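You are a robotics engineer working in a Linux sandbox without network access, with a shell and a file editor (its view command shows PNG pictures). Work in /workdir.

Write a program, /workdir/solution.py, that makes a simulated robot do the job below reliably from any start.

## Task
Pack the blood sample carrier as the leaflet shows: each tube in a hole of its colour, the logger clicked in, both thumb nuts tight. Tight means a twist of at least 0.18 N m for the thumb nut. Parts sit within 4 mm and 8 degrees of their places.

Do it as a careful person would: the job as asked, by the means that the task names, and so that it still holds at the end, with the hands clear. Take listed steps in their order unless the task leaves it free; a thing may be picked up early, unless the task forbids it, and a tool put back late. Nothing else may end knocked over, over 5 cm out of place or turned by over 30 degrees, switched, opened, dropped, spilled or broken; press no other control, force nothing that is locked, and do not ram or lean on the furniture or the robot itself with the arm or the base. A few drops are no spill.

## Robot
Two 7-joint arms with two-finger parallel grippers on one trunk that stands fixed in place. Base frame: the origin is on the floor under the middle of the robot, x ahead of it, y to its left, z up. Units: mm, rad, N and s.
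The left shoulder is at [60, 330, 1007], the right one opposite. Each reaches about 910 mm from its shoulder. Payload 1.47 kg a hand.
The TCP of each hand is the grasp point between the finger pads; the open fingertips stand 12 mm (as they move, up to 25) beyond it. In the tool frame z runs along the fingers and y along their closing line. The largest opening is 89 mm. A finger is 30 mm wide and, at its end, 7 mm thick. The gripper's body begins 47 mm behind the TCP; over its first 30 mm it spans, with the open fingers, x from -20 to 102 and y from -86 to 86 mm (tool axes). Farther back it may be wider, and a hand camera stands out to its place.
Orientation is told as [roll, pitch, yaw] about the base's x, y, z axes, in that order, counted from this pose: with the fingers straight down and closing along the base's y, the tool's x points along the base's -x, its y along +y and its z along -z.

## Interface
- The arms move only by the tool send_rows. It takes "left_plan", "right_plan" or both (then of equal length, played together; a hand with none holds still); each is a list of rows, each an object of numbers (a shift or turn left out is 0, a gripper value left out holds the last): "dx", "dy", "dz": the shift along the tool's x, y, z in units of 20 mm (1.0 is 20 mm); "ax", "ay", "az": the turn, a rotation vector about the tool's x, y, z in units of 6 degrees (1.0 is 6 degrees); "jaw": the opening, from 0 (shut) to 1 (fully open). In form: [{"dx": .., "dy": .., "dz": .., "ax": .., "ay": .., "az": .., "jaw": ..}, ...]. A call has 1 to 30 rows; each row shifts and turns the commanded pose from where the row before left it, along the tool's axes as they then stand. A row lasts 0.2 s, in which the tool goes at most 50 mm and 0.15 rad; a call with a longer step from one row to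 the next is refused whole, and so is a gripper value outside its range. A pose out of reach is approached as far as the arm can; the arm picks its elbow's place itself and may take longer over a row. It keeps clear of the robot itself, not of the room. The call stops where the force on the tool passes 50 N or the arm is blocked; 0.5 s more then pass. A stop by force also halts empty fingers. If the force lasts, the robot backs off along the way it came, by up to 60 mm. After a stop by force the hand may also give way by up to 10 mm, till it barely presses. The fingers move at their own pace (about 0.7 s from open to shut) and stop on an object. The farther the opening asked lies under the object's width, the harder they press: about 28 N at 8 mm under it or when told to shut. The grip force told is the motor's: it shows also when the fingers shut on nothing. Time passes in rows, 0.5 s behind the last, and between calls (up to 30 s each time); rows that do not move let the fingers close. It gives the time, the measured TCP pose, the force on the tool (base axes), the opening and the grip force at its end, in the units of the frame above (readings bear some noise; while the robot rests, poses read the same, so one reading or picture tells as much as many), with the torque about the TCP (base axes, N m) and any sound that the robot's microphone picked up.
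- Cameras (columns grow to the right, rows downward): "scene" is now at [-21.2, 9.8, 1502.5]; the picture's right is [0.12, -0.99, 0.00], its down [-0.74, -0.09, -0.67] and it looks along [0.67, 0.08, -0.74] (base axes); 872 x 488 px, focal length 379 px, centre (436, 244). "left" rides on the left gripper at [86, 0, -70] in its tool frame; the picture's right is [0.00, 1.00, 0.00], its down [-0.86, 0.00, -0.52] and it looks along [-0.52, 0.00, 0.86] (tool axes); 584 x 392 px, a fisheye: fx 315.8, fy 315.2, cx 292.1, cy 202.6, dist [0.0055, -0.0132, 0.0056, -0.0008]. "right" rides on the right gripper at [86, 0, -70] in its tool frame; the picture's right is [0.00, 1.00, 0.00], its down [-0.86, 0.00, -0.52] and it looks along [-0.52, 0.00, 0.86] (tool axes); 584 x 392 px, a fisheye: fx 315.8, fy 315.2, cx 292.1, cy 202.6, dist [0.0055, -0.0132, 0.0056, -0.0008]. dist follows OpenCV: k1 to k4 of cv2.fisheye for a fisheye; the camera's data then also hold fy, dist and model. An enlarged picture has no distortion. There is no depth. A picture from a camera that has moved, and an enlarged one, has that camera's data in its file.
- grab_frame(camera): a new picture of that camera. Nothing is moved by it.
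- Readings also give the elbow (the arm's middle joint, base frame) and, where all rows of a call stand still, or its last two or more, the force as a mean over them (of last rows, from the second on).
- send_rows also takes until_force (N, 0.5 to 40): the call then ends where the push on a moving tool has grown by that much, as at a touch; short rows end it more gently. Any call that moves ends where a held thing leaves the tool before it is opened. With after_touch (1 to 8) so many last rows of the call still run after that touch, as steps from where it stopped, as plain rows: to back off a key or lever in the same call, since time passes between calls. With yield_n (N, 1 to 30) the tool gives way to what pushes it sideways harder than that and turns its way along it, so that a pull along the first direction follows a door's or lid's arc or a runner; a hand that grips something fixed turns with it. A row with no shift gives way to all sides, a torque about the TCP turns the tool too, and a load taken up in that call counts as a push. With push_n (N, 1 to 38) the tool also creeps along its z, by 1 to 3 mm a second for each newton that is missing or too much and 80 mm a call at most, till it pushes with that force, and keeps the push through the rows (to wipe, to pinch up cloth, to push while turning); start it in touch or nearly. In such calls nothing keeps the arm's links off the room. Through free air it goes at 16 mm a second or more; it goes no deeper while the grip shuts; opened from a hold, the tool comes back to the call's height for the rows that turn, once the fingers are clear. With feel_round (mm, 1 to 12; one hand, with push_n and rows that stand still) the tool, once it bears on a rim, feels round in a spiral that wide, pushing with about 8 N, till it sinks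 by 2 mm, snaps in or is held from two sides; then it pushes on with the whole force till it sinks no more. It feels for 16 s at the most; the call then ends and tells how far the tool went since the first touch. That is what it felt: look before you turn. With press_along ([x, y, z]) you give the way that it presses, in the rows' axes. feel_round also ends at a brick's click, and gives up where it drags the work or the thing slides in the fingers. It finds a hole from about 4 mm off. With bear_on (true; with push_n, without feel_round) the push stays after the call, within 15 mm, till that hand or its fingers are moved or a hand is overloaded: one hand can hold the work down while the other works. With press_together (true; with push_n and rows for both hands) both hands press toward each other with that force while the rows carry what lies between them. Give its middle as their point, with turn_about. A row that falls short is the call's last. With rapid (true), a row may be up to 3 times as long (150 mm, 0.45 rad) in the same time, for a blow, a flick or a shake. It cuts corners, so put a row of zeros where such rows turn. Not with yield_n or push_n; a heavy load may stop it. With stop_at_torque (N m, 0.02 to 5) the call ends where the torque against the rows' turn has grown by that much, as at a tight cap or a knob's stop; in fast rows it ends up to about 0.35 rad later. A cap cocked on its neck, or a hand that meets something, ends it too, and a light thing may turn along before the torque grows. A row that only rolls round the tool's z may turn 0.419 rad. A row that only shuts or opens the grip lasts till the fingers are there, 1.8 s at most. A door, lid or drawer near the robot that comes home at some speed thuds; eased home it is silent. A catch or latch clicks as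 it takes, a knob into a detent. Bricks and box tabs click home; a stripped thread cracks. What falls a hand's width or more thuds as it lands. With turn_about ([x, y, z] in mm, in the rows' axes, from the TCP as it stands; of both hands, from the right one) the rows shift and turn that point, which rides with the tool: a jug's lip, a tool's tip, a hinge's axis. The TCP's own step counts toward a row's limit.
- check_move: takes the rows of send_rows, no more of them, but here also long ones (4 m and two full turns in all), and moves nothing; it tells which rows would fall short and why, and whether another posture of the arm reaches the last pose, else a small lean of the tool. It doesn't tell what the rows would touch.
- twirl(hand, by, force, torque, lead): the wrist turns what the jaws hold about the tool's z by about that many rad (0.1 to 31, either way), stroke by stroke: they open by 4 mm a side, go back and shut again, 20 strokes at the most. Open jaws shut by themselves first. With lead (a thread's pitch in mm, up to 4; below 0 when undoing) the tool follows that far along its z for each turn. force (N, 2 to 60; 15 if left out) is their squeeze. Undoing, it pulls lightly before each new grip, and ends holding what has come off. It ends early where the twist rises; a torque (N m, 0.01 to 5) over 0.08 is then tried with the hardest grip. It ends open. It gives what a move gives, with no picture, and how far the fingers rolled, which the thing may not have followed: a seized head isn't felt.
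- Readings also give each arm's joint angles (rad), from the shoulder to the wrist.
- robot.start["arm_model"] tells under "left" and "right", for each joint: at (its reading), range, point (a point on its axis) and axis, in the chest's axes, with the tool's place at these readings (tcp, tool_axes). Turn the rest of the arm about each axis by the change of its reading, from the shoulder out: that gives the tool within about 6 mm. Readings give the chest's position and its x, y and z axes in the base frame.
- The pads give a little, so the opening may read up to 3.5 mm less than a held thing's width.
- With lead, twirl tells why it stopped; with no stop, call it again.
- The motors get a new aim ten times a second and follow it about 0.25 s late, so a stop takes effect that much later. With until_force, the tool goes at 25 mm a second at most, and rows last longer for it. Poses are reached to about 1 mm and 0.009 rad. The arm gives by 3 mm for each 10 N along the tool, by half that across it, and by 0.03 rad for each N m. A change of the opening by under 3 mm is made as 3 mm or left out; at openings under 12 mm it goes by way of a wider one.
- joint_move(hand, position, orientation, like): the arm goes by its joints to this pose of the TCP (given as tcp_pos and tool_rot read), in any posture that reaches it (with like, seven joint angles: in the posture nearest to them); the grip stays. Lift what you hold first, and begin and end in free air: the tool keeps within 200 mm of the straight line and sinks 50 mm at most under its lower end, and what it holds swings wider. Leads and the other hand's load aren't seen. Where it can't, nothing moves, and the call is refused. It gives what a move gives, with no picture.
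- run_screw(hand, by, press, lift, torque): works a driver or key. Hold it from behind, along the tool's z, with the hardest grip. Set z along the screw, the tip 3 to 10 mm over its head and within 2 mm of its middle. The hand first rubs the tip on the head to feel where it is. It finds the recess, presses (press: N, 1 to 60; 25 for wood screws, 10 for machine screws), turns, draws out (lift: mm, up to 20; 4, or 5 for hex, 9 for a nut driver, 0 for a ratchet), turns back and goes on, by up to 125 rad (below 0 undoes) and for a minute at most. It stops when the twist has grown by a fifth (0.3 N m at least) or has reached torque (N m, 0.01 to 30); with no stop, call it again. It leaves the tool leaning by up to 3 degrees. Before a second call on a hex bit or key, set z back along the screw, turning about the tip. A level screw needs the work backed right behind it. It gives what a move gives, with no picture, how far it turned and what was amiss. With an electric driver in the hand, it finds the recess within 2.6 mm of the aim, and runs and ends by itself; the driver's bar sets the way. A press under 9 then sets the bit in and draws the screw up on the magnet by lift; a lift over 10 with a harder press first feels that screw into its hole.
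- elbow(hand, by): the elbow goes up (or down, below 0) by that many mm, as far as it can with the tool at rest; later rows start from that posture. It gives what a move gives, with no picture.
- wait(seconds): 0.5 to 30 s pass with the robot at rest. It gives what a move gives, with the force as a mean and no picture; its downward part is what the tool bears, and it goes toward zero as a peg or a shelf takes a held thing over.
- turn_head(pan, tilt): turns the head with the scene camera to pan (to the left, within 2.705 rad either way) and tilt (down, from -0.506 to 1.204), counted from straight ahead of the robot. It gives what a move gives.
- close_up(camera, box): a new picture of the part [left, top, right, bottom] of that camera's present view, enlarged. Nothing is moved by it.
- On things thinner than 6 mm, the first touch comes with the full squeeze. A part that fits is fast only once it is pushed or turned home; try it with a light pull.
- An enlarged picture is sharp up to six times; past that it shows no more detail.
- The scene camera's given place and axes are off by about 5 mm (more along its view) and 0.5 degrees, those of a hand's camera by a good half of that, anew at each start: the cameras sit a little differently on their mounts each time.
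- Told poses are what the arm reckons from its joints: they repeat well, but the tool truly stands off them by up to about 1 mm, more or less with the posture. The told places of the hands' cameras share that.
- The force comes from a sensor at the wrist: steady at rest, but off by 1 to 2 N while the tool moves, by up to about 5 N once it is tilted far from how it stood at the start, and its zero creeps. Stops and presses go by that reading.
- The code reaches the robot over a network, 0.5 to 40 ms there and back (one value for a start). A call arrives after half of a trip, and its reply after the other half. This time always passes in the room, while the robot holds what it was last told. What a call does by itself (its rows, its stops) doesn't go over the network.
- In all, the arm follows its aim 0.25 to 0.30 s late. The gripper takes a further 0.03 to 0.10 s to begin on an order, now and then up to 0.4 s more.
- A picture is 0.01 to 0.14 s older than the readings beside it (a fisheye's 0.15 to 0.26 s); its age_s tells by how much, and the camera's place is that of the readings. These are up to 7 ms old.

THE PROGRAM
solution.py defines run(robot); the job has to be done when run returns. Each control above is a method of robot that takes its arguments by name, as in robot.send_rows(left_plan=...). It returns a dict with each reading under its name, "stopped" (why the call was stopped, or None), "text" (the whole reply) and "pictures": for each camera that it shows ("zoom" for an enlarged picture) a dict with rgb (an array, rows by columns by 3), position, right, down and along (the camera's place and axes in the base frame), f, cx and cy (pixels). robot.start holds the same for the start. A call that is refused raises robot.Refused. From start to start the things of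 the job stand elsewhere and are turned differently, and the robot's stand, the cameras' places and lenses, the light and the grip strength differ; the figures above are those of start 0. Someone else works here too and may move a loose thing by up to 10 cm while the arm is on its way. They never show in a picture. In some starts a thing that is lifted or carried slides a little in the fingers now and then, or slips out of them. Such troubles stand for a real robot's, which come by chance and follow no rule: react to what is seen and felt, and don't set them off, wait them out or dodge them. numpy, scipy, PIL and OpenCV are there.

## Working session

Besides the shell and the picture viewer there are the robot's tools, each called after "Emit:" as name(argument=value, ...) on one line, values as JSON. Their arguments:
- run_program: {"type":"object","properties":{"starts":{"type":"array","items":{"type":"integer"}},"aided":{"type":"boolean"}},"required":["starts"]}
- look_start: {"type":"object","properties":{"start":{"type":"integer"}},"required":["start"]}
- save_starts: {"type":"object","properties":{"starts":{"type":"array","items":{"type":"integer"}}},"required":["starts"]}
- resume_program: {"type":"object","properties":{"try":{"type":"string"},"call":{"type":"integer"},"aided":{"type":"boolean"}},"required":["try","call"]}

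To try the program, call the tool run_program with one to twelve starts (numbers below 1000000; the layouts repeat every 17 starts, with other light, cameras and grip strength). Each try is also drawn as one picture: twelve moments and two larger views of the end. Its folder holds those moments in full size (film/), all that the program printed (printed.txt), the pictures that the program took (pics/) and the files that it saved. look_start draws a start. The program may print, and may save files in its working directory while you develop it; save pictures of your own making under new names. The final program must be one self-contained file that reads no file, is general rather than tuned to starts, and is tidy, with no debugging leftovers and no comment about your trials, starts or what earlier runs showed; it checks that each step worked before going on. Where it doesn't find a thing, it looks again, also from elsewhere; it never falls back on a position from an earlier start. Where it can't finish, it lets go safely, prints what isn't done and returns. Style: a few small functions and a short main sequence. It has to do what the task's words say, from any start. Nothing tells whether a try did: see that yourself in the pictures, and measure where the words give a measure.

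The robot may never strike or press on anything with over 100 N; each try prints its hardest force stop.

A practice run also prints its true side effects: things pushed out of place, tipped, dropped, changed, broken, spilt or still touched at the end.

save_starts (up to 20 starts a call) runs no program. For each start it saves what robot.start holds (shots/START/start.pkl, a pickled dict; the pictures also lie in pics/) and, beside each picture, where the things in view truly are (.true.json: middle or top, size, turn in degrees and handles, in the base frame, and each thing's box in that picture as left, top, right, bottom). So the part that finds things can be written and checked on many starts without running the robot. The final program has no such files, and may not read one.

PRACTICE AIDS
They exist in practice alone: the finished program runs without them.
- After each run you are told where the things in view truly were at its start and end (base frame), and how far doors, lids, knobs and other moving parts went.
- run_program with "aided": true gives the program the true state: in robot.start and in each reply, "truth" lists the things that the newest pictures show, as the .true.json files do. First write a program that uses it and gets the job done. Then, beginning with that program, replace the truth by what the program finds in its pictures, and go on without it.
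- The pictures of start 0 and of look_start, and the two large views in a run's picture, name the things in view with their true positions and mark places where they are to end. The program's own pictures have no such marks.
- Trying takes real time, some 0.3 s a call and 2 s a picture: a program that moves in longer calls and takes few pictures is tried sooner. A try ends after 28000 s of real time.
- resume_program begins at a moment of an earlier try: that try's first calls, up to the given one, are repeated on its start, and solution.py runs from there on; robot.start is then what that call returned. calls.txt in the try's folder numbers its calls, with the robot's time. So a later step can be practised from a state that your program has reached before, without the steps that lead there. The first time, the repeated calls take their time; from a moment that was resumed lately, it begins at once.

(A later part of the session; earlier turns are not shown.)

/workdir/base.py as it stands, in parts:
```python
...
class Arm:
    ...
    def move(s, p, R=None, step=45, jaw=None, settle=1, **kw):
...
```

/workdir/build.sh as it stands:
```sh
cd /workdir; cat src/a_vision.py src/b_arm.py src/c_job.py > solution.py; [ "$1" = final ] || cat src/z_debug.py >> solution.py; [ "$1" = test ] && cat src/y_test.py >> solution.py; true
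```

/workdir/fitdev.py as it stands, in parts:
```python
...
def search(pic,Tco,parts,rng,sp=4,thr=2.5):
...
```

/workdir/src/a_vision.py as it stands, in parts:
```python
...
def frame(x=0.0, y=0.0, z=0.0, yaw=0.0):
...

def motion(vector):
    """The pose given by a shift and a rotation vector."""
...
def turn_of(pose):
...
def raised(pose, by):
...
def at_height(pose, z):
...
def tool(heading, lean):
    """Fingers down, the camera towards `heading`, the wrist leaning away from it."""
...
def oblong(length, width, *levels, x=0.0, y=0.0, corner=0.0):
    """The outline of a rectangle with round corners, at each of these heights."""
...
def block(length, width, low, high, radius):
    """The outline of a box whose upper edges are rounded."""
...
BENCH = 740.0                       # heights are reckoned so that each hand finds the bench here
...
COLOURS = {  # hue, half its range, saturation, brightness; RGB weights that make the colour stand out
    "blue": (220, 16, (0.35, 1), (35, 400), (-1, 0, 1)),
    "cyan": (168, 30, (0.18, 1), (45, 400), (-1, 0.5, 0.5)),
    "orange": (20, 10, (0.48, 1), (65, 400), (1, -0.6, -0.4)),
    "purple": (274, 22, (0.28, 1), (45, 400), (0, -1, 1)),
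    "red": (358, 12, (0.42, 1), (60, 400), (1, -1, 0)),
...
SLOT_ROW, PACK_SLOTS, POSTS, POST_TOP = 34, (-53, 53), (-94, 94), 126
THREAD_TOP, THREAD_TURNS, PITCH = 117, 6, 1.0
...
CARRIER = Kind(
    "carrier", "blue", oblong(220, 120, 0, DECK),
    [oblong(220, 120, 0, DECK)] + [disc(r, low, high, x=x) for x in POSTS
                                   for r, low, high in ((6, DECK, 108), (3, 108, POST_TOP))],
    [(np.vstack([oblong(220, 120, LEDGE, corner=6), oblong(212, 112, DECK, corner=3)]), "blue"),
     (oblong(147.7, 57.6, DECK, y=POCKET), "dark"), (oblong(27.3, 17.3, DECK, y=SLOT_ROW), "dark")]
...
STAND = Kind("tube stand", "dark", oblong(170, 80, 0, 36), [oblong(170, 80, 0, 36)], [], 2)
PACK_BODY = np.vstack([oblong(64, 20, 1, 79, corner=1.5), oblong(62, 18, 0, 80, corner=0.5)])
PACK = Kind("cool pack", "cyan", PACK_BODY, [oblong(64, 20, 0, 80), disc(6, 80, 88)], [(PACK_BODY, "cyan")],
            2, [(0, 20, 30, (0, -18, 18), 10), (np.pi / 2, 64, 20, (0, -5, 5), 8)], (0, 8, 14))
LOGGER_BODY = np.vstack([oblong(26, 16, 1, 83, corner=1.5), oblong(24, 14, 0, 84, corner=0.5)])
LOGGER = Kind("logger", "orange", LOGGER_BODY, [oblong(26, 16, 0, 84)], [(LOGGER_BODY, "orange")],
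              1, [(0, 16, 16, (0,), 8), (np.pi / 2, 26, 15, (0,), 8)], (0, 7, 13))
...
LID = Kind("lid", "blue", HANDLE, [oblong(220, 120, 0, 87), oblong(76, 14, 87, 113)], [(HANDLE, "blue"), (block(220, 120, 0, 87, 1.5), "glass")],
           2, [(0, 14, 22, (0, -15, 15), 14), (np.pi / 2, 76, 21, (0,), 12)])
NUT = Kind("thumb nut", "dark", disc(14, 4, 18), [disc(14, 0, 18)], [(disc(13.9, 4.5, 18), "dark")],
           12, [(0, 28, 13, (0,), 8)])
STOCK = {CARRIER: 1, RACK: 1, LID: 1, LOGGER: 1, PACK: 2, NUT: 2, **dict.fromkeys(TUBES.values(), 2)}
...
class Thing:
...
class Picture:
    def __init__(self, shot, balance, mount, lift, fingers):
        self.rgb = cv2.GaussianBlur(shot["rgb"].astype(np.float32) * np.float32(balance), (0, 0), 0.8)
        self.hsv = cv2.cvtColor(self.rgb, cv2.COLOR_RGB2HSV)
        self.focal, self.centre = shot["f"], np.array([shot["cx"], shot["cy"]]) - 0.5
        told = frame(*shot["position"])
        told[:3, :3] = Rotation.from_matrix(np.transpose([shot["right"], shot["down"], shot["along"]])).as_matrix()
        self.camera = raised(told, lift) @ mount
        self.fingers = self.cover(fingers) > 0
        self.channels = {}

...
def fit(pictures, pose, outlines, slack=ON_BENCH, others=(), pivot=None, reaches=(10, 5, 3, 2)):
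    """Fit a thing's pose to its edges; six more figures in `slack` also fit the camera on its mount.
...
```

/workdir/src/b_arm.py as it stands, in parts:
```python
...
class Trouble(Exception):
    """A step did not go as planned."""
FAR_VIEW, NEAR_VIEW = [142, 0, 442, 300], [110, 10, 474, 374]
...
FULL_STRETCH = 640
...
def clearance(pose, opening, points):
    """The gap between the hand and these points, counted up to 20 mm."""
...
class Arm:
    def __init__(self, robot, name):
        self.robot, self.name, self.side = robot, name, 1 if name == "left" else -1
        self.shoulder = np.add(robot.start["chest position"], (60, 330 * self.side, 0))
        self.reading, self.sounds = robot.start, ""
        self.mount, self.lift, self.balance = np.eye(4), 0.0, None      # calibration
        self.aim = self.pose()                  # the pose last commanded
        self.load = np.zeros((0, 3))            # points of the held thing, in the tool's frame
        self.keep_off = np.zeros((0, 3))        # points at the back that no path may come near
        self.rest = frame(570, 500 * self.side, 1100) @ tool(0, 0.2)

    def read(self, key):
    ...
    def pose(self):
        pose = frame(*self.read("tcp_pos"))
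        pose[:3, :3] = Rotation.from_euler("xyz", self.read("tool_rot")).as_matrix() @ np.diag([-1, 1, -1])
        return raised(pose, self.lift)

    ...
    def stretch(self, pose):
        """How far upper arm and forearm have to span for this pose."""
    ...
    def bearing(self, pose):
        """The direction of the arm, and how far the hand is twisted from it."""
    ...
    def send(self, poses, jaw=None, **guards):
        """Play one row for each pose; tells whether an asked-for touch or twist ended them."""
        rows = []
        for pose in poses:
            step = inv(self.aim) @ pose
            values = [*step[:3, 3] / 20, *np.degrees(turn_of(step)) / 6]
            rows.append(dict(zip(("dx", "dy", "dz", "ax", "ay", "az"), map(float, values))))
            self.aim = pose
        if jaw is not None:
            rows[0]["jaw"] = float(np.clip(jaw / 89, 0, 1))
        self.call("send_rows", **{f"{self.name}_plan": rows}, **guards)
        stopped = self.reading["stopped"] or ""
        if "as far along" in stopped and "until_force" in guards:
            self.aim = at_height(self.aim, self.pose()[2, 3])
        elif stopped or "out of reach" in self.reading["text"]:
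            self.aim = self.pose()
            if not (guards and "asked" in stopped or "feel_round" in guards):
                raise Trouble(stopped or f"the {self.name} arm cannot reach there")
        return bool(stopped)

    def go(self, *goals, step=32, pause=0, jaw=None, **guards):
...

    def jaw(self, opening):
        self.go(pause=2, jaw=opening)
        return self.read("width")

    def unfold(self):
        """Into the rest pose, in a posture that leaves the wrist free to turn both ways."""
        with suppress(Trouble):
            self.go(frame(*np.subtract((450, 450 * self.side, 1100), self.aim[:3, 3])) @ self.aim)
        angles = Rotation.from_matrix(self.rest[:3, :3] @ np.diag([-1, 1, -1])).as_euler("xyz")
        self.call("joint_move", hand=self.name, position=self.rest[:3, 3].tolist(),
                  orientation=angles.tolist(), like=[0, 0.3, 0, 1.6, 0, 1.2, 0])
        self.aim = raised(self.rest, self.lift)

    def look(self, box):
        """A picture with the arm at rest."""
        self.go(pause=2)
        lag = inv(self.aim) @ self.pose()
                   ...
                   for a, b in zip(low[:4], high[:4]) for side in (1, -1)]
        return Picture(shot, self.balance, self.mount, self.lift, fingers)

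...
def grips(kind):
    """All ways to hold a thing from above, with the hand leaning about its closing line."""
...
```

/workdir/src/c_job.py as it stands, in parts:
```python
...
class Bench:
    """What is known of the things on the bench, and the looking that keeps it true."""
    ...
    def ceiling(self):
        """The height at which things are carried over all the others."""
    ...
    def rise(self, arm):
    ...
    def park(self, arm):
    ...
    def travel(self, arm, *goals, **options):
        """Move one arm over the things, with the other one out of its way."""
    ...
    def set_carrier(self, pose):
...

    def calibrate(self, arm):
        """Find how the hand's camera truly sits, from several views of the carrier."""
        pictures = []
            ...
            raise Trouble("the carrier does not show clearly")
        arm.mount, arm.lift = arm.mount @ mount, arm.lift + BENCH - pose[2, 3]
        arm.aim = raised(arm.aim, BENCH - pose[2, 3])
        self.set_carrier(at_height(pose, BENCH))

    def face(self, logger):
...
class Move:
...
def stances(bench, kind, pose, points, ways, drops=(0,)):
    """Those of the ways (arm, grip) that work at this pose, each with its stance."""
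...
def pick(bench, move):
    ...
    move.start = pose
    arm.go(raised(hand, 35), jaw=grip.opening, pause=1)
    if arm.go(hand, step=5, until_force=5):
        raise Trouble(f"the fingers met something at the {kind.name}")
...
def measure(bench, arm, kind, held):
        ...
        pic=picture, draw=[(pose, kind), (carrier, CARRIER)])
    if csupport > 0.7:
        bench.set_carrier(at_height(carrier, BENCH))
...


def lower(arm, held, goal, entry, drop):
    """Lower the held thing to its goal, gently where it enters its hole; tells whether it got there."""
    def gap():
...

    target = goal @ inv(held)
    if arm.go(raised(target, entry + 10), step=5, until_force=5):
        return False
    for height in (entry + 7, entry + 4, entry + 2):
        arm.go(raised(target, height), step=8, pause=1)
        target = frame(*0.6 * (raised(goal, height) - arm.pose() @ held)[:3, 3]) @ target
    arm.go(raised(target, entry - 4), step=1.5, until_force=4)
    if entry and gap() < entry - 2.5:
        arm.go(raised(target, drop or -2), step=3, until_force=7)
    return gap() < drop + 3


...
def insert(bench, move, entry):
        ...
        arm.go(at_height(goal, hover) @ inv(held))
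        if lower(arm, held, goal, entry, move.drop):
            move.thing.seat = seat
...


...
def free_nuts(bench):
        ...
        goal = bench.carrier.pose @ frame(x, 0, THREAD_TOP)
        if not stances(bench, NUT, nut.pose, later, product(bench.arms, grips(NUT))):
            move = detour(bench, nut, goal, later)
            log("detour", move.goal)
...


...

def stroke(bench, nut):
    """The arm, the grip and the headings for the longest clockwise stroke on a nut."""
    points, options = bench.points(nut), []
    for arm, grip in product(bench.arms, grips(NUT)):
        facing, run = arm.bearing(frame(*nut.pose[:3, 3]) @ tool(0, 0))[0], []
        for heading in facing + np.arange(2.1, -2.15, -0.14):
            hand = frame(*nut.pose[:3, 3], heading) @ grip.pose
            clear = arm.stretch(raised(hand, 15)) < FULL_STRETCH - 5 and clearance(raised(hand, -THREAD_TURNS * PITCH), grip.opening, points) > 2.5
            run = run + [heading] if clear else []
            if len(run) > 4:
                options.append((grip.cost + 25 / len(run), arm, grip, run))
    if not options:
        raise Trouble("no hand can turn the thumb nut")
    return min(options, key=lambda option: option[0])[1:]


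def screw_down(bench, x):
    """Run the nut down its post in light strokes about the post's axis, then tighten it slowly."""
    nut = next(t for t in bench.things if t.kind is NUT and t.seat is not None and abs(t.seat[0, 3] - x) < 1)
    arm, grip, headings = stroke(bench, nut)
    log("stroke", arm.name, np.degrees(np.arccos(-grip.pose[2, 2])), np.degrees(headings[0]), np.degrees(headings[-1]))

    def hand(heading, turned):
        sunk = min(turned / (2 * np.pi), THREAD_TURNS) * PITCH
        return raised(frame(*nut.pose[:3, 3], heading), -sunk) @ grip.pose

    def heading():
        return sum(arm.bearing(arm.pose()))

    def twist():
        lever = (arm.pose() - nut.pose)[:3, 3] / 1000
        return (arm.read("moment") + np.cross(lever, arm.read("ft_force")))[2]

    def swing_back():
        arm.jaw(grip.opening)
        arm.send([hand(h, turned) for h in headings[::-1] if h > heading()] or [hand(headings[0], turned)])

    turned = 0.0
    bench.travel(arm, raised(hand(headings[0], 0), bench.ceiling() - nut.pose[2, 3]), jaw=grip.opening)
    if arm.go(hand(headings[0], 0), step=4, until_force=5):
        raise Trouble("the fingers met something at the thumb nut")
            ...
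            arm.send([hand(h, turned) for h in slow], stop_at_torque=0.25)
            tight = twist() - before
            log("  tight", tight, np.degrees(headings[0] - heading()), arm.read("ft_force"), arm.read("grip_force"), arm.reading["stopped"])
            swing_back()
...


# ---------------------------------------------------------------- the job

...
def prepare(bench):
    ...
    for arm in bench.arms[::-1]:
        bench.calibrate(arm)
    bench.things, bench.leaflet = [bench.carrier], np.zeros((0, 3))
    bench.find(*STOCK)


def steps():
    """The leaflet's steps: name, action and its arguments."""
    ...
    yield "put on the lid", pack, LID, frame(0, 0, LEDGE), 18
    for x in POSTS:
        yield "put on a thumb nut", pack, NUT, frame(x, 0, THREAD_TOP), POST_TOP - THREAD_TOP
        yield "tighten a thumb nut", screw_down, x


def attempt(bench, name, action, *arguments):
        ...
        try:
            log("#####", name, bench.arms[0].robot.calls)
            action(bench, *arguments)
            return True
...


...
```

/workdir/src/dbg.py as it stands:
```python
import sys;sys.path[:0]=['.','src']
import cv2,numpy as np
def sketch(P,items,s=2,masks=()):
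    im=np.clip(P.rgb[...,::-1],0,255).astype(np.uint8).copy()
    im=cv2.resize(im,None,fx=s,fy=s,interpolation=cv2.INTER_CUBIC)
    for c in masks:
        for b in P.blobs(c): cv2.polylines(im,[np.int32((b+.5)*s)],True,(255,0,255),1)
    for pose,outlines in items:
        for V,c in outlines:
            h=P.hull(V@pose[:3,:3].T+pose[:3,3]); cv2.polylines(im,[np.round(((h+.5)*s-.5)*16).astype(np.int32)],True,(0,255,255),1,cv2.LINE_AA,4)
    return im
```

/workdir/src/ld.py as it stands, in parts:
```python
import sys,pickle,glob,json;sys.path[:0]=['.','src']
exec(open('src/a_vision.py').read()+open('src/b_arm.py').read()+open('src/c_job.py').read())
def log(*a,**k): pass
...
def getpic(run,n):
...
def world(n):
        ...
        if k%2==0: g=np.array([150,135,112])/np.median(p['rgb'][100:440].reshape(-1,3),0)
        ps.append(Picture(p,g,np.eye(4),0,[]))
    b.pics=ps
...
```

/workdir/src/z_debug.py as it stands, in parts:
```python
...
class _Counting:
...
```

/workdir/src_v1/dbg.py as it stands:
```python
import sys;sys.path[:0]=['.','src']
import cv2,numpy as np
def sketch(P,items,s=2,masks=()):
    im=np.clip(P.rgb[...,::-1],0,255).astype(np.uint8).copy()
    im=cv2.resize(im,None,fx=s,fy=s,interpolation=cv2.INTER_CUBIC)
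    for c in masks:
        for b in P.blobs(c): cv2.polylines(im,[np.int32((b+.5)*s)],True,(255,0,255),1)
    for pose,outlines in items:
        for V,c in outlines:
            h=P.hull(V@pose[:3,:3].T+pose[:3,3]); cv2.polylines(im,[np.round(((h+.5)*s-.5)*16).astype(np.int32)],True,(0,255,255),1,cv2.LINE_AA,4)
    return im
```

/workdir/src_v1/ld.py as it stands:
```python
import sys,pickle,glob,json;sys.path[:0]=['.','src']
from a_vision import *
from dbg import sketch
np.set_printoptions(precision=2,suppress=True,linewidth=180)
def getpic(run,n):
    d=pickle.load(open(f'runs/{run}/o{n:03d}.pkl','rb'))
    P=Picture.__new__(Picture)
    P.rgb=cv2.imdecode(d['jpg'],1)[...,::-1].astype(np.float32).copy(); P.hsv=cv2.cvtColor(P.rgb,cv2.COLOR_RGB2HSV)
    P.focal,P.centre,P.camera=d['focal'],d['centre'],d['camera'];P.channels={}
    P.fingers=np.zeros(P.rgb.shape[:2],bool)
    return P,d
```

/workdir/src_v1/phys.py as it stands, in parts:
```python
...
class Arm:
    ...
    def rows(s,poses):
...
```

```bash
cd /workdir; for r in 023_start27 023_start23; do grep "calib\|held\|^==" runs/$r/log.txt | awk '/^==/{n=$2" "$3" "$4} /held/{print n, $2, $3, $4,$5,$6,$7,$8, "|", $10,$11,$12,$13,$16} /calib/{print}' | head -19; done; grep -A12 "put on the lid" runs/023_start23/log.txt | cut -c1-150 | head -24
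```

```text
calibrated right 0.98 [0.5 -1.5 4.1] [0.001 -0.001 0.003] <719.3 -93.2 740.0|0.0 0.0 -101.8> 
calibrated left 0.98 [-1.2 -2.2 -0.0] [0.003 0.004 -0.003] <718.5 -92.6 738.6|0.0 0.0 -101.3> 
rack right 4.30 1.00 0.85 <0.1 0.3 0.0|0.0 -0.2 0.0> | 0.97 0.36 <719.3 -93.6 -101.8>
purple tube left 1.00 0.61 <0.2 -0.5 0.2|0.1 0.2 0.1> | 0.98 0.61 <719.0 -93.0 -101.3>
purple tube left 0.96 0.58 <0.1 -0.3 -0.2|0.1 0.4 0.1> | 0.98 0.72 <718.9 -92.8 -101.3>
red tube left 0.89 0.65 <0.2 -0.3 0.8|0.0 -0.4 0.1> | 0.98 0.65 <718.5 -93.0 -101.3>
red tube left 1.00 0.57 <0.2 -0.0 0.2|0.0 -0.0 0.1> | 0.98 0.68 <718.6 -92.9 -101.3>
yellow tube right 0.97 0.60 <0.1 0.0 -0.4|0.0 0.5 0.1> | 0.98 0.57 <719.1 -93.6 -101.8>
yellow tube left 0.78 0.59 <0.2 -0.3 -0.1|0.1 0.4 0.1> | 0.98 0.67 <718.3 -92.7 -101.3>
green tube right 0.44 0.63 <-0.1 0.1 -0.0|-0.0 0.1 -0.0> | 0.99 0.59 <719.1 -93.5 -101.8>
green tube left 0.96 0.61 <-0.1 -0.1 0.1|0.0 -0.1 -0.0> | 0.96 0.67 <718.1 -92.8 -101.3>
cool pack right 0.66 0.76 <-0.3 -0.4 -0.1|0.2 3.0 -0.2> | 0.95 0.50 <719.6 -93.2 -101.9>
cool pack right 0.56 0.76 <-0.8 -0.0 -0.9|0.0 4.8 -0.2> | 0.97 0.50 <719.5 -93.2 -101.8>
cool pack right 0.79 0.74 <0.8 0.4 0.8|-0.1 -7.7 -0.2> | 0.96 0.61 <719.2 -93.2 -101.8>
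cool pack right 0.71 0.75 <-0.0 -0.3 -0.2|0.1 2.5 0.3> | 0.94 0.51 <719.3 -93.3 -101.8>
cool pack right 0.85 0.73 <1.9 -0.3 -0.5|0.0 -3.0 0.1> | 0.98 0.56 <719.3 -93.1 -101.8>
cool pack right 0.88 0.74 <2.2 -0.3 -1.1|0.0 -0.6 0.3> | 0.81 0.43 <719.6 -93.3 -101.9>
logger right 4.60 0.94 0.43 <0.2 -0.0 -0.3|-0.0 -0.1 0.0> | 0.98 0.20 <718.9 -93.9 -101.8>
lid right 1.71 0.77 0.53 <-0.8 -0.2 1.7|-0.1 0.5 -0.1> | 0.73 0.31 <716.5 -93.0 -101.5>
calibrated right 0.97 [-0.4 0.4 0.7] [0.004 -0.004 0.001] <681.3 45.3 739.3|0.0 0.0 -90.9> 
calibrated left 0.98 [-1.4 1.2 8.4] [0.004 0.002 -0.002] <682.3 45.9 738.8|0.0 0.0 -90.4> 
rack right 2.62 1.00 0.88 <0.3 -0.6 -0.3|0.1 -0.1 0.1> | 0.96 0.37 <681.2 45.5 -91.0>
purple tube left 0.89 0.47 <0.5 -0.4 -0.5|0.0 0.6 0.0> | 0.99 0.44 <682.8 45.8 -90.4>
purple tube left 0.96 0.48 <0.8 0.4 -0.1|-0.1 0.6 -0.1> | 0.98 0.65 <682.6 45.6 -90.4>
red tube left 0.90 0.54 <0.4 -0.5 -0.7|0.1 0.7 0.1> | 0.99 0.65 <682.5 45.8 -90.4>
red tube left 0.72 0.52 <0.4 0.2 -1.0|-0.0 0.7 -0.0> | 0.98 0.64 <682.7 45.8 -90.4>
yellow tube left 1.00 0.51 <0.5 -0.4 0.0|0.0 0.6 0.1> | 0.99 0.55 <682.5 45.8 -90.3>
yellow tube left 0.89 0.48 <0.8 0.0 -0.9|-0.0 0.9 -0.0> | 0.94 0.65 <682.7 46.1 -90.4>
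green tube left 0.77 0.60 <0.1 -0.5 0.3|0.1 0.0 0.1> | 0.99 0.43 <682.5 46.0 -90.3>
green tube left 0.93 0.52 <0.3 0.3 -0.5|-0.0 0.5 -0.0> | 0.97 0.64 <682.4 45.8 -90.4>
cool pack left 0.64 0.76 <-0.4 0.1 -0.1|-0.0 4.0 0.3> | 0.99 0.50 <682.5 45.7 -90.4>
cool pack left 0.85 0.74 <2.3 0.1 -0.7|-0.1 -4.5 -0.2> | 0.99 0.57 <682.3 45.6 -90.4>
cool pack right 0.91 0.75 <1.5 0.1 -1.2|-0.0 -0.5 0.3> | 0.68 0.42 <682.5 46.2 -91.8>
cool pack right 0.90 0.75 <0.4 -0.1 -0.2|0.0 -0.2 0.2> | 0.87 0.42 <681.5 45.9 -90.9>
logger left 4.58 0.82 0.47 <0.2 -0.0 -0.0|-0.0 -0.1 -0.1> | 0.97 0.23 <682.7 45.8 -90.4>
lid right 1.57 0.86 0.53 <-0.5 0.0 0.2|0.2 0.5 -0.1> | 0.94 0.35 <681.1 45.9 -90.8>
thumb nut left 0.90 0.62 <-1.1 0.2 0.6|-0.0 0.6 -0.0> | 0.85 0.21 <683.1 45.7 -90.3>
thumb nut left 0.88 0.62 <-0.5 -0.1 -0.0|0.0 0.2 0.0> | 0.89 0.21 <683.0 45.9 -90.3>
##### put on the lid 471 
== lid right 1.56 width 76 lean 20.00 drop 0 [-0.8 0.1 0.5 1.7 0.1 1.2 -0.4] 
  at lid 0.03 0.87 <692.5 -285.7 740.0|-0.0 0.0 -87.6> #60
TROUBLE the lid is not where it was 
##### put on the lid 480 
unfold [1.5 0.3 -1.9 1.7 0.4 1.2 -0.4] 
found lid 0.80 <726.7 -348.8 740.0|-0.0 0.0 96.2> 
survey #61
survey #62
survey #63
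survey #64
== lid right 1.57 width 76 lean 20.00 drop 0 [-0.3 0.1 0.8 1.5 -0.2 1.2 0.5] 
  at lid 0.83 0.87 <726.1 -348.3 740.0|0.0 -0.0 -83.7> #65
  at lid 0.85 0.87 <726.2 -348.4 740.0|0.0 -0.0 -83.7> #66
  gripped 76.00 27.50 <-2.1 0.8 -0.8|-0.4 -0.4 0.4> 
  held 0.86 0.53 <-0.5 0.0 0.2|0.2 0.5 -0.1> carrier 0.94 0.35 <681.1 45.9 740.0|-0.0 0.0 -90.8> #67
    gap [-0.7 0.4 14.4] [-0.003 0.005 -0.004] [-0.3, -0.8, -3.5] 
```

```bash
cd /workdir; cat > src/t3.py <<'E'
from ld import *
import re
ims=[]
for run in ('023_start27','023_start23','021_start17'):
    kind=None;first=False
    for l in open(f'runs/{run}/log.txt'):
        if l.startswith('=='): kind=[k for k in STOCK if l[3:].startswith(k.name)][0]; first=True
        if l.startswith('  held') and kind is PACK and first:
            first=False
            n=int(l.split('#')[1]); P,d=getpic(run,n); pose=d['draw'][0][0]; hand=d['hand']
            v=[float(x) for x in re.search(r'<(.*?)>',l).group(1).replace('|',' ').split()]
            prior=hand@inv(motion(v[:3]+list(np.radians(v[3:]))))@inv(hand)@pose
            out=[]
            for w in ((-1,.5,.5),(-.5,1,-.5),(-.7,1,-.3)):
                COLOURS['cyan']=COLOURS['cyan'][:4]+(w,); P.channels={}
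                T,s,vis,_=fit([P],prior,PACK.outlines,(1,.3,1,.003,.02,.01),pivot=hand,reaches=(20,10,5,3,2))
                D=inv(hand)@T@inv(prior)@hand; out.append(f'{s:.2f} {D[:3,3].round(1)} {np.degrees(turn_of(D))[1]:.1f}')
            print(run,n,*out,sep=' | ')
            ims.append(sketch(P,[(prior,PACK.outlines)],1)[200:500,130:460])
cv2.imwrite('m.png',cv2.resize(np.hstack(ims[:5]),None,fx=1.1,fy=1.1))
E
python3 src/t3.py
```

```text
023_start27 | 45 | 0.67 [-0.3 -0.4 -0.1] 3.0 | 0.94 [ 1.9 -0.5 -0.8] -0.6 | 0.94 [ 1.9 -0.5 -0.8] -0.6
023_start27 | 53 | 0.87 [ 2.2 -0.3 -1.1] -0.6 | 0.91 [ 2.1 -0.3 -1. ] -0.5 | 0.93 [ 2.1 -0.3 -1. ] -0.5
023_start23 | 45 | 0.63 [-0.4  0.1 -0.1] 4.0 | 0.82 [ 2.1  0.2 -0.6] -0.6 | 0.93 [ 2.2  0.2 -0.6] -0.6
023_start23 | 52 | 0.91 [ 1.5  0.1 -1.2] -0.5 | 0.93 [ 1.5  0.1 -1.3] -0.4 | 0.94 [ 1.5  0.1 -1.2] -0.5
021_start17 | 43 | 0.81 [ 1.7  0.4 -0.9] -0.7 | 0.88 [ 1.7  0.4 -1. ] -0.6 | 0.92 [ 1.8  0.5 -1. ] -0.7
021_start17 | 49 | 0.86 [ 1.1  0.3 -0.4] -0.6 | 0.92 [ 1.1  0.3 -0.5] -0.5 | 0.93 [ 1.1  0.3 -0.4] -0.6
```

View /workdir/m.png

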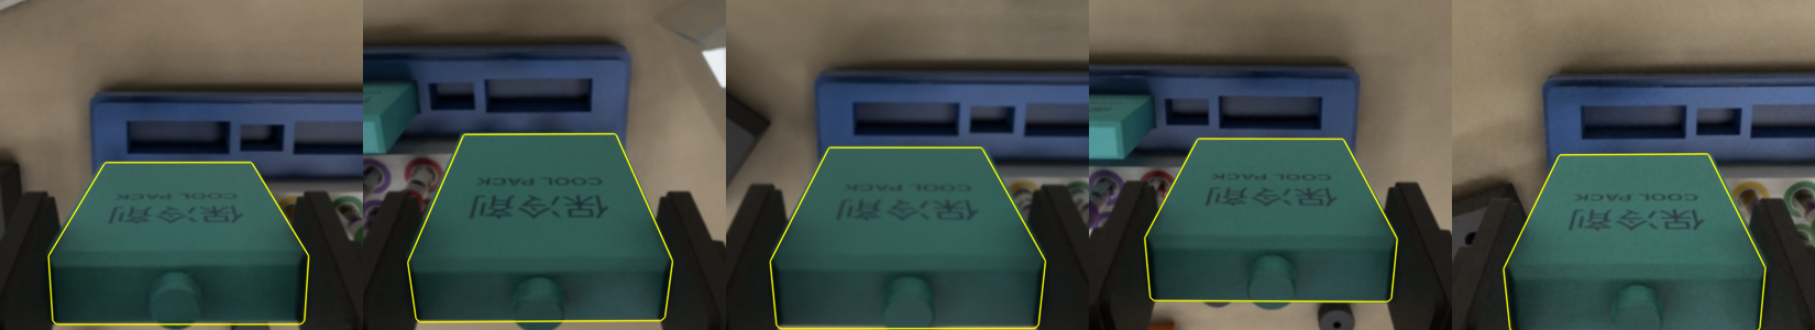

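```bash
cd /workdir; cat > src/t3.py <<'E'
from ld import *
import re
COLOURS['cyan']=COLOURS['cyan'][:4]+((-.7,1,-.3),)
def rbox(l,w,lo,hi,r):
    return np.vstack([oblong(l-2*i,w-2*i,lo+s,hi-s,corner=r-i+.01) for i,s in ((0,r),(.3*r,.3*r),(r,0))])
for K,dims in ((PACK,(64,20,0,80)),(LOGGER,(26,16,0,84))):
  data=[];ats=[]
  for run in ('023_start27','023_start23','021_start17','017_start14'):
    kind=None;first=False
    for l in open(f'runs/{run}/log.txt'):
        if l.startswith('=='): kind=[k for k in STOCK if l[3:].startswith(k.name)][0]; first=True; at=[]
        if l.startswith('  at') and kind is K: at.append(getpic(run,int(l.split('#')[1])))
        if l.startswith('  held') and kind is K and first:
            first=False
            n=int(l.split('#')[1]); P,d=getpic(run,n); pose=d['draw'][0][0]; hand=d['hand']
            v=[float(x) for x in re.search(r'<(.*?)>',l).group(1).replace('|',' ').split()]
            prior=hand@inv(motion(v[:3]+list(np.radians(v[3:]))))@inv(hand)@pose
            data.append((P,hand,prior,at[-1]))
  for r in (1,1.5,2,2.5,3,3.5,4):
    o=[(rbox(*dims,r),K.colour)]; rows=[]
    for P,hand,prior,(Q,q) in data:
        old=q['draw'][0][0]; new,s0,_,_=fit([Q],old,o); pr=prior@inv(old)@new
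        T,s,vis,_=fit([P],pr,o,(1,.3,1,.003,.02,.01),pivot=hand,reaches=(20,10,5,3,2))
        D=inv(hand)@T@inv(pr)@hand; rows.append([s0,s,*D[:3,3],np.degrees(turn_of(D))[1],norm((T-pr)[:2,3])])
    print(K.name,r,np.median(rows,0))
E
python3 src/t3.py
```

```text
cool pack 1 [ 0.99  0.93  1.16  0.11 -0.31 -0.5   0.57]
cool pack 1.5 [ 0.96  0.93  1.7   0.1  -0.82 -0.39  0.82]
cool pack 2 [ 0.75  0.93  2.29  0.02 -1.29 -0.28  1.39]
cool pack 2.5 [ 0.54  0.93  2.94  0.04 -1.71 -0.15  2.03]
cool pack 3 [ 0.42  0.92  3.4  -0.2  -2.12  0.04  2.69]
cool pack 3.5 [ 0.44  0.92  3.71 -0.39 -2.51  0.25  3.18]
cool pack 4 [ 0.41  0.89  4.09 -0.24 -2.91  0.48  3.86]
logger 1 [ 0.97  0.91  0.2   0.07 -0.32 -0.14  0.47]
logger 1.5 [ 1.    0.86  0.23  0.01 -0.39  0.06  0.33]
logger 2 [ 1.    0.81  0.22  0.01 -0.46  0.26  0.5 ]
logger 2.5 [ 0.96  0.73  0.12  0.04 -0.56  0.47  0.76]
logger 3 [ 0.87  0.66  0.01  0.02 -0.71  0.74  1.07]
logger 3.5 [ 0.74  0.63 -0.08  0.1  -0.9   1.    1.36]
logger 4 [ 0.67  0.58 -0.25  0.1  -1.15  1.21  1.55]
```

```bash
cd /workdir; sed -i 's/for r in (1,1.5,2,2.5,3,3.5,4)/for r in (0.01,0.4,0.7,1)/' src/t3.py; python3 src/t3.py
```

```text
cool pack 0.01 [ 0.85  0.93  0.07  0.13  0.65 -0.74  0.91]
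cool pack 0.4 [ 0.98  0.93  0.49  0.13  0.31 -0.65  0.57]
cool pack 0.7 [ 0.98  0.93  0.79  0.13  0.01 -0.59  0.54]
cool pack 1 [ 0.99  0.93  1.16  0.11 -0.31 -0.5   0.57]
logger 0.01 [ 0.91  0.96 -0.02  0.08  0.18 -0.47  1.08]
logger 0.4 [ 0.9   0.95  0.08  0.09 -0.01 -0.34  0.8 ]
logger 0.7 [ 0.95  0.93  0.13  0.1  -0.14 -0.23  0.62]
logger 1 [ 0.97  0.91  0.2   0.07 -0.32 -0.14  0.47]
```

```bash
cd /workdir; python3 - <<'E'
s=open('src/a_vision.py').read()
s=s.replace('''(45, 400), (-1, 0.5, 0.5)),''','''(45, 400), (-0.7, 1, -0.3)),''')
s=s.replace("np.vstack([oblong(64, 20, 1, 79, corner=1.5), oblong(62, 18, 0, 80, corner=0.5)])","block(64, 20, 0.3, 80, 0.8)")
s=s.replace("np.vstack([oblong(26, 16, 1, 83, corner=1.5), oblong(24, 14, 0, 84, corner=0.5)])","block(26, 16, 0.5, 84, 1.3)")
s=s.replace("mount, lift, fingers):","mount, offset, fingers):").replace("raised(told, lift) @ mount","frame(*offset) @ told @ mount")
s=s.replace("12, [(0, 28, 13, (0,), 8)])","12, [(0, 28, 14, (0,), 8)])")
open('src/a_vision.py','w').write(s)

s=open('src/b_arm.py').read()
s=s.replace("self.mount, self.lift, self.balance = np.eye(4), 0.0, None      # calibration","self.mount, self.offset, self.balance = np.eye(4), np.zeros(3), None    # calibration")
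s=s.replace("return raised(pose, self.lift)","return frame(*self.offset) @ pose")
s=s.replace("self.aim = raised(self.rest, self.lift)","self.aim = frame(*self.offset) @ self.rest")
s=s.replace("self.mount, self.lift, fingers","self.mount, self.offset, fingers")
s=s.replace('''        elif stopped or "out of reach" in self.reading["text"]:''','''        elif stopped or "out of reach" in self.reading["text"] or "feel_round" in guards:''')
s=s.replace('''    def jaw(self''','''    def home_in(self, pose, heights):
        """Come down over a pose, correcting by the readings; gives the aim that truly reaches it."""
        aim = pose
        for height in heights:
            self.go(raised(aim, height), step=8, pause=1)
            aim = frame(*0.6 * (raised(pose, height) - self.pose())[:3, 3]) @ aim
        return aim

    def jaw(self''')
open('src/b_arm.py','w').write(s)

s=open('src/c_job.py').read()
s=s.replace('''        arm.mount, arm.lift = arm.mount @ mount, arm.lift + BENCH - pose[2, 3]
        arm.aim = raised(arm.aim, BENCH - pose[2, 3])
        self.set_carrier(at_height(pose, BENCH))
''','''        if first:
            self.set_carrier(at_height(pose, BENCH))
        offset = (self.carrier.pose - pose)[:3, 3]
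        arm.mount, arm.offset, arm.aim = arm.mount @ mount, arm.offset + offset, frame(*offset) @ arm.aim
''').replace('''    def calibrate(self, arm):
        """Find how the hand's camera truly sits, from several views of the carrier."""''','''    def calibrate(self, arm, first):
        """Find how the hand's camera truly sits, from several views of the carrier that both arms then agree on."""''')
s=s.replace("        bench.calibrate(arm)\n","        bench.calibrate(arm, arm is bench.arms[-1])\n")
s=s.replace("    if csupport > 0.7:","    if csupport > 0.85 and kind not in (LID, NUT):")
s=s.replace('''    arm.go(raised(hand, 35), jaw=grip.opening, pause=1)
    if arm.go(hand, step=5, until_force=5):''','''    arm.go(raised(hand, 40), jaw=grip.opening)
    if arm.go(arm.home_in(hand, (36, 33)), step=5, until_force=5):''')
s=s.replace('''def lower(arm, held, goal, entry, drop):''','''def lower(arm, held, goal, entry, drop, feel=False):''')
s=s.replace('''    target = goal @ inv(held)
    if arm.go(raised(target, entry + 10), step=5, until_force=5):
        return False
    for height in (entry + 7, entry + 4, entry + 2):
        arm.go(raised(target, height), step=8, pause=1)
        target = frame(*0.6 * (raised(goal, height) - arm.pose() @ held)[:3, 3]) @ target
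    arm.go(raised(target, entry - 4), step=1.5, until_force=4)
    if entry and gap() < entry - 2.5:
        arm.go(raised(target, drop or -2), step=3, until_force=7)
''','''    if arm.go(raised(goal, entry + 10) @ inv(held), step=5, until_force=5):
        return False
    aim = arm.home_in(goal @ inv(held), (entry + 7, entry + 4, entry + 2), held)
    arm.go(raised(aim, entry - 4), step=1.5, until_force=4)
    if entry and gap() < entry - 2.5:
        arm.go(raised(aim, drop or -2), step=3, until_force=7)
    elif feel:
        arm.go(pause=3, push_n=6, feel_round=3, press_along=(-arm.aim[2, :3]).tolist())
''')
s=s.replace("if lower(arm, held, goal, entry, move.drop):","if lower(arm, held, goal, entry, move.drop, feel=kind is NUT):")
s=s.replace('''        if not stances(bench, NUT, nut.pose, later, product(bench.arms, grips(NUT))):
''','''        ways = stances(bench, NUT, nut.pose, later, product(bench.arms, grips(NUT)))
        if all(grip.cost + cost > 4 for (_, grip), (cost, _, _) in ways.items()):
''')
s=s.replace('''    for x in POSTS:
        yield "put on a thumb nut", pack, NUT, frame(x, 0, THREAD_TOP), POST_TOP - THREAD_TOP
        yield''','''    for x in POSTS:
        yield "put on a thumb nut", pack, NUT, frame(x, 0, THREAD_TOP), POST_TOP - THREAD_TOP
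    for x in POSTS:
        yield''')
a=s.index("def stroke(bench"); b=s.index("# ---------------------------------------------------------------- the job")
s=s[:a]+'''def stroke(bench, nut):
    """The arm, the grip and the headings for the longest clockwise stroke on a nut."""
    points, options = bench.points(nut), []
    for arm, grip in product(bench.arms, grips(NUT)):
        facing, run = arm.bearing(frame(*nut.pose[:3, 3]) @ tool(0, 0))[0], []
        for heading in facing + np.linspace(1.6, -1.6, 27):
            hand = frame(*nut.pose[:3, 3], heading) @ grip.pose
            clear = clearance(raised(hand, -THREAD_TURNS * PITCH), grip.opening, points) > 2.5
            run = run + [heading] if clear and arm.stretch(raised(hand, 25)) < FULL_STRETCH - 5 else []
            if len(run) > 5:
                options.append((grip.cost + 25 / len(run), arm, grip, run))
    if not options:
        raise Trouble("no hand can turn the thumb nut")
    return min(options, key=lambda option: option[0])[1:]


def screw_down(bench, x):
    """Run the nut down its post in light strokes about the post's axis, then tighten it slowly."""
    nut = next(t for t in bench.things if t.kind is NUT and t.seat is not None and abs(t.seat[0, 3] - x) < 1)
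    arm, grip, headings = stroke(bench, nut)
    log("stroke", arm.name, np.degrees(np.arccos(-grip.pose[2, 2])), np.degrees(headings[0]), np.degrees(headings[-1]))

    def hand(heading, turned):
        sunk = min(turned / (2 * np.pi), THREAD_TURNS) * PITCH
        return raised(frame(*axis, heading), -sunk) @ grip.pose

    def heading():
        return sum(arm.bearing(arm.pose()))

    def twist():
        lever = (arm.pose()[:3, 3] - axis) / 1000
        return (arm.read("moment") + np.cross(lever, arm.read("ft_force")))[2]

    def swing_back():
        arm.jaw(grip.opening)
        arm.send([hand(h, turned) for h in headings[::-1] if h > heading()] or [hand(headings[0], turned)])

    turned, axis = 0.0, nut.pose[:3, 3]
    middle = hand(np.mean(headings), 0)
    bench.travel(arm, raised(middle, bench.ceiling() - axis[2]), jaw=grip.opening + 10)
    arm.go(raised(middle, 24), step=10)
    picture = arm.look(NEAR_VIEW)
    pose, support, visible, _ = fit([picture], nut.pose, NUT.outlines, (5, 5, 0.01, 1e-4, 1e-4, 1e-5), reaches=(20, 10, 5, 3, 2))
    log("  nut", support, visible, pose, nut.pose, pic=picture, draw=[(pose, NUT)])
    axis = pose[:3, 3]
    middle = hand(np.mean(headings), 0)
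    aim = arm.home_in(middle, (24, 21, 18))
    axis = axis + (aim - middle)[:3, 3]
    if arm.go(aim, step=4, until_force=5, jaw=grip.opening):
        raise Trouble("the fingers met something at the thumb nut")
    swing_back()
    for _ in range(90):
        e0 = ((arm.pose() - arm.aim) @ inv(grip.pose))[:3, 3]
        if abs(arm.jaw(grip.width - 6) - grip.width) > 3.5:
            raise Trouble("the thumb nut is not in the grip")
        f0 = arm.read("ft_force")
        snug = arm.send([hand(h, turned + headings[0] - h) for h in headings[1:]], stop_at_torque=0.1)
        turned += headings[0] - heading()
        log("  stroke", snug, turned / 2 / np.pi, e0, f0, ((arm.pose() - arm.aim) @ inv(grip.pose))[:3, 3], arm.read("ft_force"), twist(), arm.read("grip_force"), arm.read("width"))
        swing_back()
        if snug and turned > 2 * np.pi * (THREAD_TURNS - 1):
            arm.jaw(0)
            before = twist()
            slow = np.arange(headings[0], headings[-1], -0.025)[1:31]
            arm.send([hand(h, turned) for h in slow], stop_at_torque=0.25)
            tight = twist() - before
            log("  tight", tight, np.degrees(headings[0] - heading()), arm.read("ft_force"), arm.read("grip_force"), arm.reading["stopped"])
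            swing_back()
            if "asked" in str(stop):
                nut.seat = raised(nut.seat, -THREAD_TURNS * PITCH)
                return bench.rise(arm)
    raise Trouble("the thumb nut does not come tight")


'''.replace('''            tight = twist() - before
''','''            tight, stop = twist() - before, arm.reading["stopped"]
''')+s[b:]
s=s.replace('''            log("#####", name, bench.arms[0].robot.calls)
''','''            log("#####", name, dump(bench))
''')
open('src/c_job.py','w').write(s)

s=open('src/b_arm.py').read()
s=s.replace('''    def home_in(self, pose, heights):
        """Come down over a pose, correcting by the readings; gives the aim that truly reaches it."""''','''    def home_in(self, pose, heights, point=np.eye(4)):
        """Come down over a pose, correcting by the readings; gives the aim that truly brings the point there."""''')
s=s.replace("(raised(pose, height) - self.pose())[:3, 3]","((raised(pose, height) - self.pose()) @ point)[:3, 3]")
open('src/b_arm.py','w').write(s)

s=open('src/z_debug.py').read()
s+='''
def dump(bench):
    n = bench.arms[0].robot.calls
    pickle.dump(dict(things=[(t.kind.name, t.pose, t.seat, t.faced) for t in bench.things], leaflet=bench.leaflet, extent=bench.extent,
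                     arms=[(a.mount, a.offset, a.balance, a.aim, a.sounds) for a in bench.arms]), open("state%d.pkl" % n, "wb"))
    return n
def restore(robot, blob, calls):
    import base64
    d = pickle.loads(base64.b64decode(blob)); bench = Bench(robot); robot.calls = calls
    kinds = {k.name: k for k in [*STOCK, STAND]}
    bench.things = [Thing(kinds[k], p, seat=s, faced=f) for k, p, s, f in d["things"]]
    bench.carrier = [t for t in bench.things if t.kind is CARRIER][0]; bench.leaflet, bench.extent = d["leaflet"], d["extent"]
    for a, v in zip(bench.arms, d["arms"]): a.mount, a.offset, a.balance, a.aim, a.sounds = v; a.keep_off = bench.leaflet
    return bench
'''
open('src/z_debug.py','w').write(s)
s=open('src/ld.py').read().replace("np.eye(4),0,[]","np.eye(4),np.zeros(3),[]")
open('src/ld.py','w').write(s)
E
cat > resume.py <<'E'
# python3 resume.py RUN CALL FIRST_STEP [N_STEPS]
import sys,base64,os
run,call,first=sys.argv[1],int(sys.argv[2]),int(sys.argv[3]); n=int(sys.argv[4]) if sys.argv[4:] else 99
blob=base64.b64encode(open(f'runs/{run}/state{call}.pkl','rb').read())
open('src/y_test.py','w').write(f'''
def run(robot):
    bench = restore(_Counting(robot), {blob!r}, {call})
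    for step in list(steps())[{first}:][:{n}]:
        if not attempt(bench, *step): break
    for arm in bench.arms: bench.park(arm)
''')
os.system('sh build.sh test')
E
sh build.sh; python3 -c "import ast;ast.parse(open('solution.py').read())"; python3 src/plan1.py 2 4 15
```

```text
2 3s racl10/3 tubl15/5d17 tubl20/4d17 tubl25/4d17 pacl5/2 pacl35/4 logl5/3 lidr25/2 nutl5/1 nutl25/2 Sl0:183 Sl25:85
4 3s nutl20/2 ->(540,-40) racl10/3 tubl10/4d17 tubl15/4d17 tubl15/4d17 pacr15/3 pacr10/2 logl30/4d7 lidr10/1 nutr10/2 nutl25/2 Sl0:183 Sr0:183
15 3s racl15/3 ->(620,120) racr20/3 tubl25/4d8 tubl20/4d17 tubr45/4 tubl20/4d17 tubl30/4d8 tubl25/4d8 pacl30/6d14 pacr15/2 logr35/4d7 lidr25/2 nutl20/2 nutr5/1 Sl20:85 Sr0:183
```

Emit:
run_program(starts=[36,49])

```text
start 36: the program ran to its end; ended at 1600 s after 1065 calls; force stops 0; side effects: none; picture: runs/024_start36/film.png
truly, at the start (base frame, mm): sample carrier middle [696.0, 58.0, 803.0], turned 3.0 degrees; white tube rack middle [576.0, 285.0, 761.0], turned -90.0 degrees; carrier lid middle [724.0, -228.0, 796.0], turned -109.0 degrees; purple sample tube middle [662.0, 355.0, 788.0], turned -105.0 degrees; purple sample tube middle [688.0, 307.0, 788.0], turned -105.0 degrees; red sample tube middle [684.0, 432.0, 788.0], turned -55.0 degrees; red sample tube middle [710.0, 384.0, 788.0], turned -55.0 degrees; yellow sample tube middle [652.0, 317.0, 788.0], turned -130.0 degrees; yellow sample tube middle [720.0, 422.0, 788.0], turned -130.0 degrees; green sample tube middle [673.0, 394.0, 788.0], turned -80.0 degrees; green sample tube middle [699.0, 345.0, 788.0], turned -80.0 degrees; cool pack middle [530.0, -28.0, 784.0], turned 107.0 degrees; cool pack middle [574.0,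 -277.0, 784.0], turned -120.0 degrees; temperature logger middle [675.0, 196.0, 782.0], turned -126.0 degrees; thumb nut middle [548.0, 151.0, 749.0], turned 126.0 degrees; thumb nut middle [547.0, -111.0, 749.0], turned 96.0 degrees
truly, at the end (base frame, mm): sample carrier middle [711.0, 68.0, 803.0], turned -4.0 degrees; white tube rack middle [710.0, 47.0, 773.0], turned -4.0 degrees; carrier lid middle [712.0, 68.0, 822.0], turned 176.0 degrees; purple sample tube middle [661.0, 37.0, 802.0], turned 130.0 degrees; purple sample tube middle [663.0, 64.0, 802.0], turned -153.0 degrees; red sample tube middle [693.0, 34.0, 802.0], turned -58.0 degrees; red sample tube middle [695.0, 62.0, 802.0], turned -54.0 degrees; yellow sample tube middle [727.0, 60.0, 802.0], turned -134.0 degrees; yellow sample tube middle [725.0, 32.0, 802.0], turned -140.0 degrees; green sample tube middle [757.0, 30.0, 802.0], turned -80.0 degrees; green sample tube middle [759.0, 58.0, 802.0], turned -85.0 degrees; cool pack middle [661.0, 106.0, 796.0], turned -4.0 degrees; cool pack middle [767.0, 99.0, 796.0], turned 176.0 degrees; temperature logger middle [714.0, 102.0, 794.0], turned -4.0 degrees; thumb nut middle [805.0, 61.0, 860.0], turned 123.0 degrees; thumb nut middle [617.0, 75.0, 860.0], turned 71.0 degrees
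Trouble (tighten a thumb nut): the thumb nut is not in the grip
Trouble (tighten a thumb nut): the thumb nut is not in the grip
Trouble (tighten a thumb nut): the thumb nut is not in the grip
Trouble (tighten a thumb nut): the thumb nut is not in the grip
Trouble (tighten a thumb nut): the thumb nut is not in the grip
Not done: tighten a thumb nut

start 49: the program ran to its end; ended at 1055 s after 758 calls; force stops 0; side effects: none; picture: runs/024_start49/film.png
truly, at the start (base frame, mm): sample carrier middle [730.0, -60.0, 803.0], turned -107.0 degrees; white tube rack middle [609.0, 286.0, 761.0], turned 86.0 degrees; carrier lid middle [753.0, -349.0, 796.0], turned 170.0 degrees; purple sample tube middle [722.0, 214.0, 788.0], turned -69.0 degrees; purple sample tube middle [772.0, 190.0, 788.0], turned -69.0 degrees; red sample tube middle [693.0, 288.0, 788.0], turned -19.0 degrees; red sample tube middle [743.0, 265.0, 788.0], turned -19.0 degrees; yellow sample tube middle [736.0, 176.0, 788.0], turned -94.0 degrees; yellow sample tube middle [728.0, 302.0, 788.0], turned -94.0 degrees; green sample tube middle [707.0, 251.0, 788.0], turned -44.0 degrees; green sample tube middle [757.0, 227.0, 788.0], turned -44.0 degrees; cool pack middle [589.0, -105.0, 784.0], turned -29.0 degrees; cool pack middle [589.0, -229.0, 784.0], turned -106.0 degrees; temperature logger middle [530.0, 76.0, 782.0], turned -108.0 degrees; thumb nut middle [588.0, -341.0, 749.0], turned 1.0 degrees; thumb nut middle [550.0, -160.0, 749.0], turned -3.0 degrees
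truly, at the end (base frame, mm): sample carrier middle [713.0, -64.0, 803.0], turned -97.0 degrees; white tube rack middle [692.0, -61.0, 773.0], turned -97.0 degrees; carrier lid middle [714.0, -64.0, 822.0], turned -97.0 degrees; purple sample tube middle [684.0, -11.0, 802.0], turned -47.0 degrees; purple sample tube middle [711.0, -15.0, 802.0], turned -102.0 degrees; red sample tube middle [707.0, -47.0, 802.0], turned -31.0 degrees; red sample tube middle [680.0, -44.0, 802.0], turned -46.0 degrees; yellow sample tube middle [703.0, -78.0, 802.0], turned -52.0 degrees; yellow sample tube middle [676.0, -75.0, 802.0], turned -92.0 degrees; green sample tube middle [700.0, -110.0, 802.0], turned -54.0 degrees; green sample tube middle [671.0, -107.0, 802.0], turned -53.0 degrees; cool pack middle [741.0, -120.0, 796.0], turned -97.0 degrees; cool pack middle [754.0, -16.0, 796.0], turned -97.0 degrees; temperature logger middle [747.0, -68.0, 794.0], turned -97.0 degrees; thumb nut middle [701.0, -157.0, 866.0], turned 31.0 degrees; thumb nut middle [725.0, 29.0, 860.0], turned 31.0 degrees
Trouble (tighten a thumb nut): stopped in row 23 (left hand): the held thing left the tool; the commanded pose is now the measured one
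Trouble (tighten a thumb nut): the thumb nut is not in the grip
Trouble (tighten a thumb nut): the thumb nut is not in the grip
Trouble (tighten a thumb nut): the thumb nut is not in the grip
Trouble (tighten a thumb nut): the thumb nut is not in the grip
Not done: tighten a thumb nut; tighten a thumb nut
```

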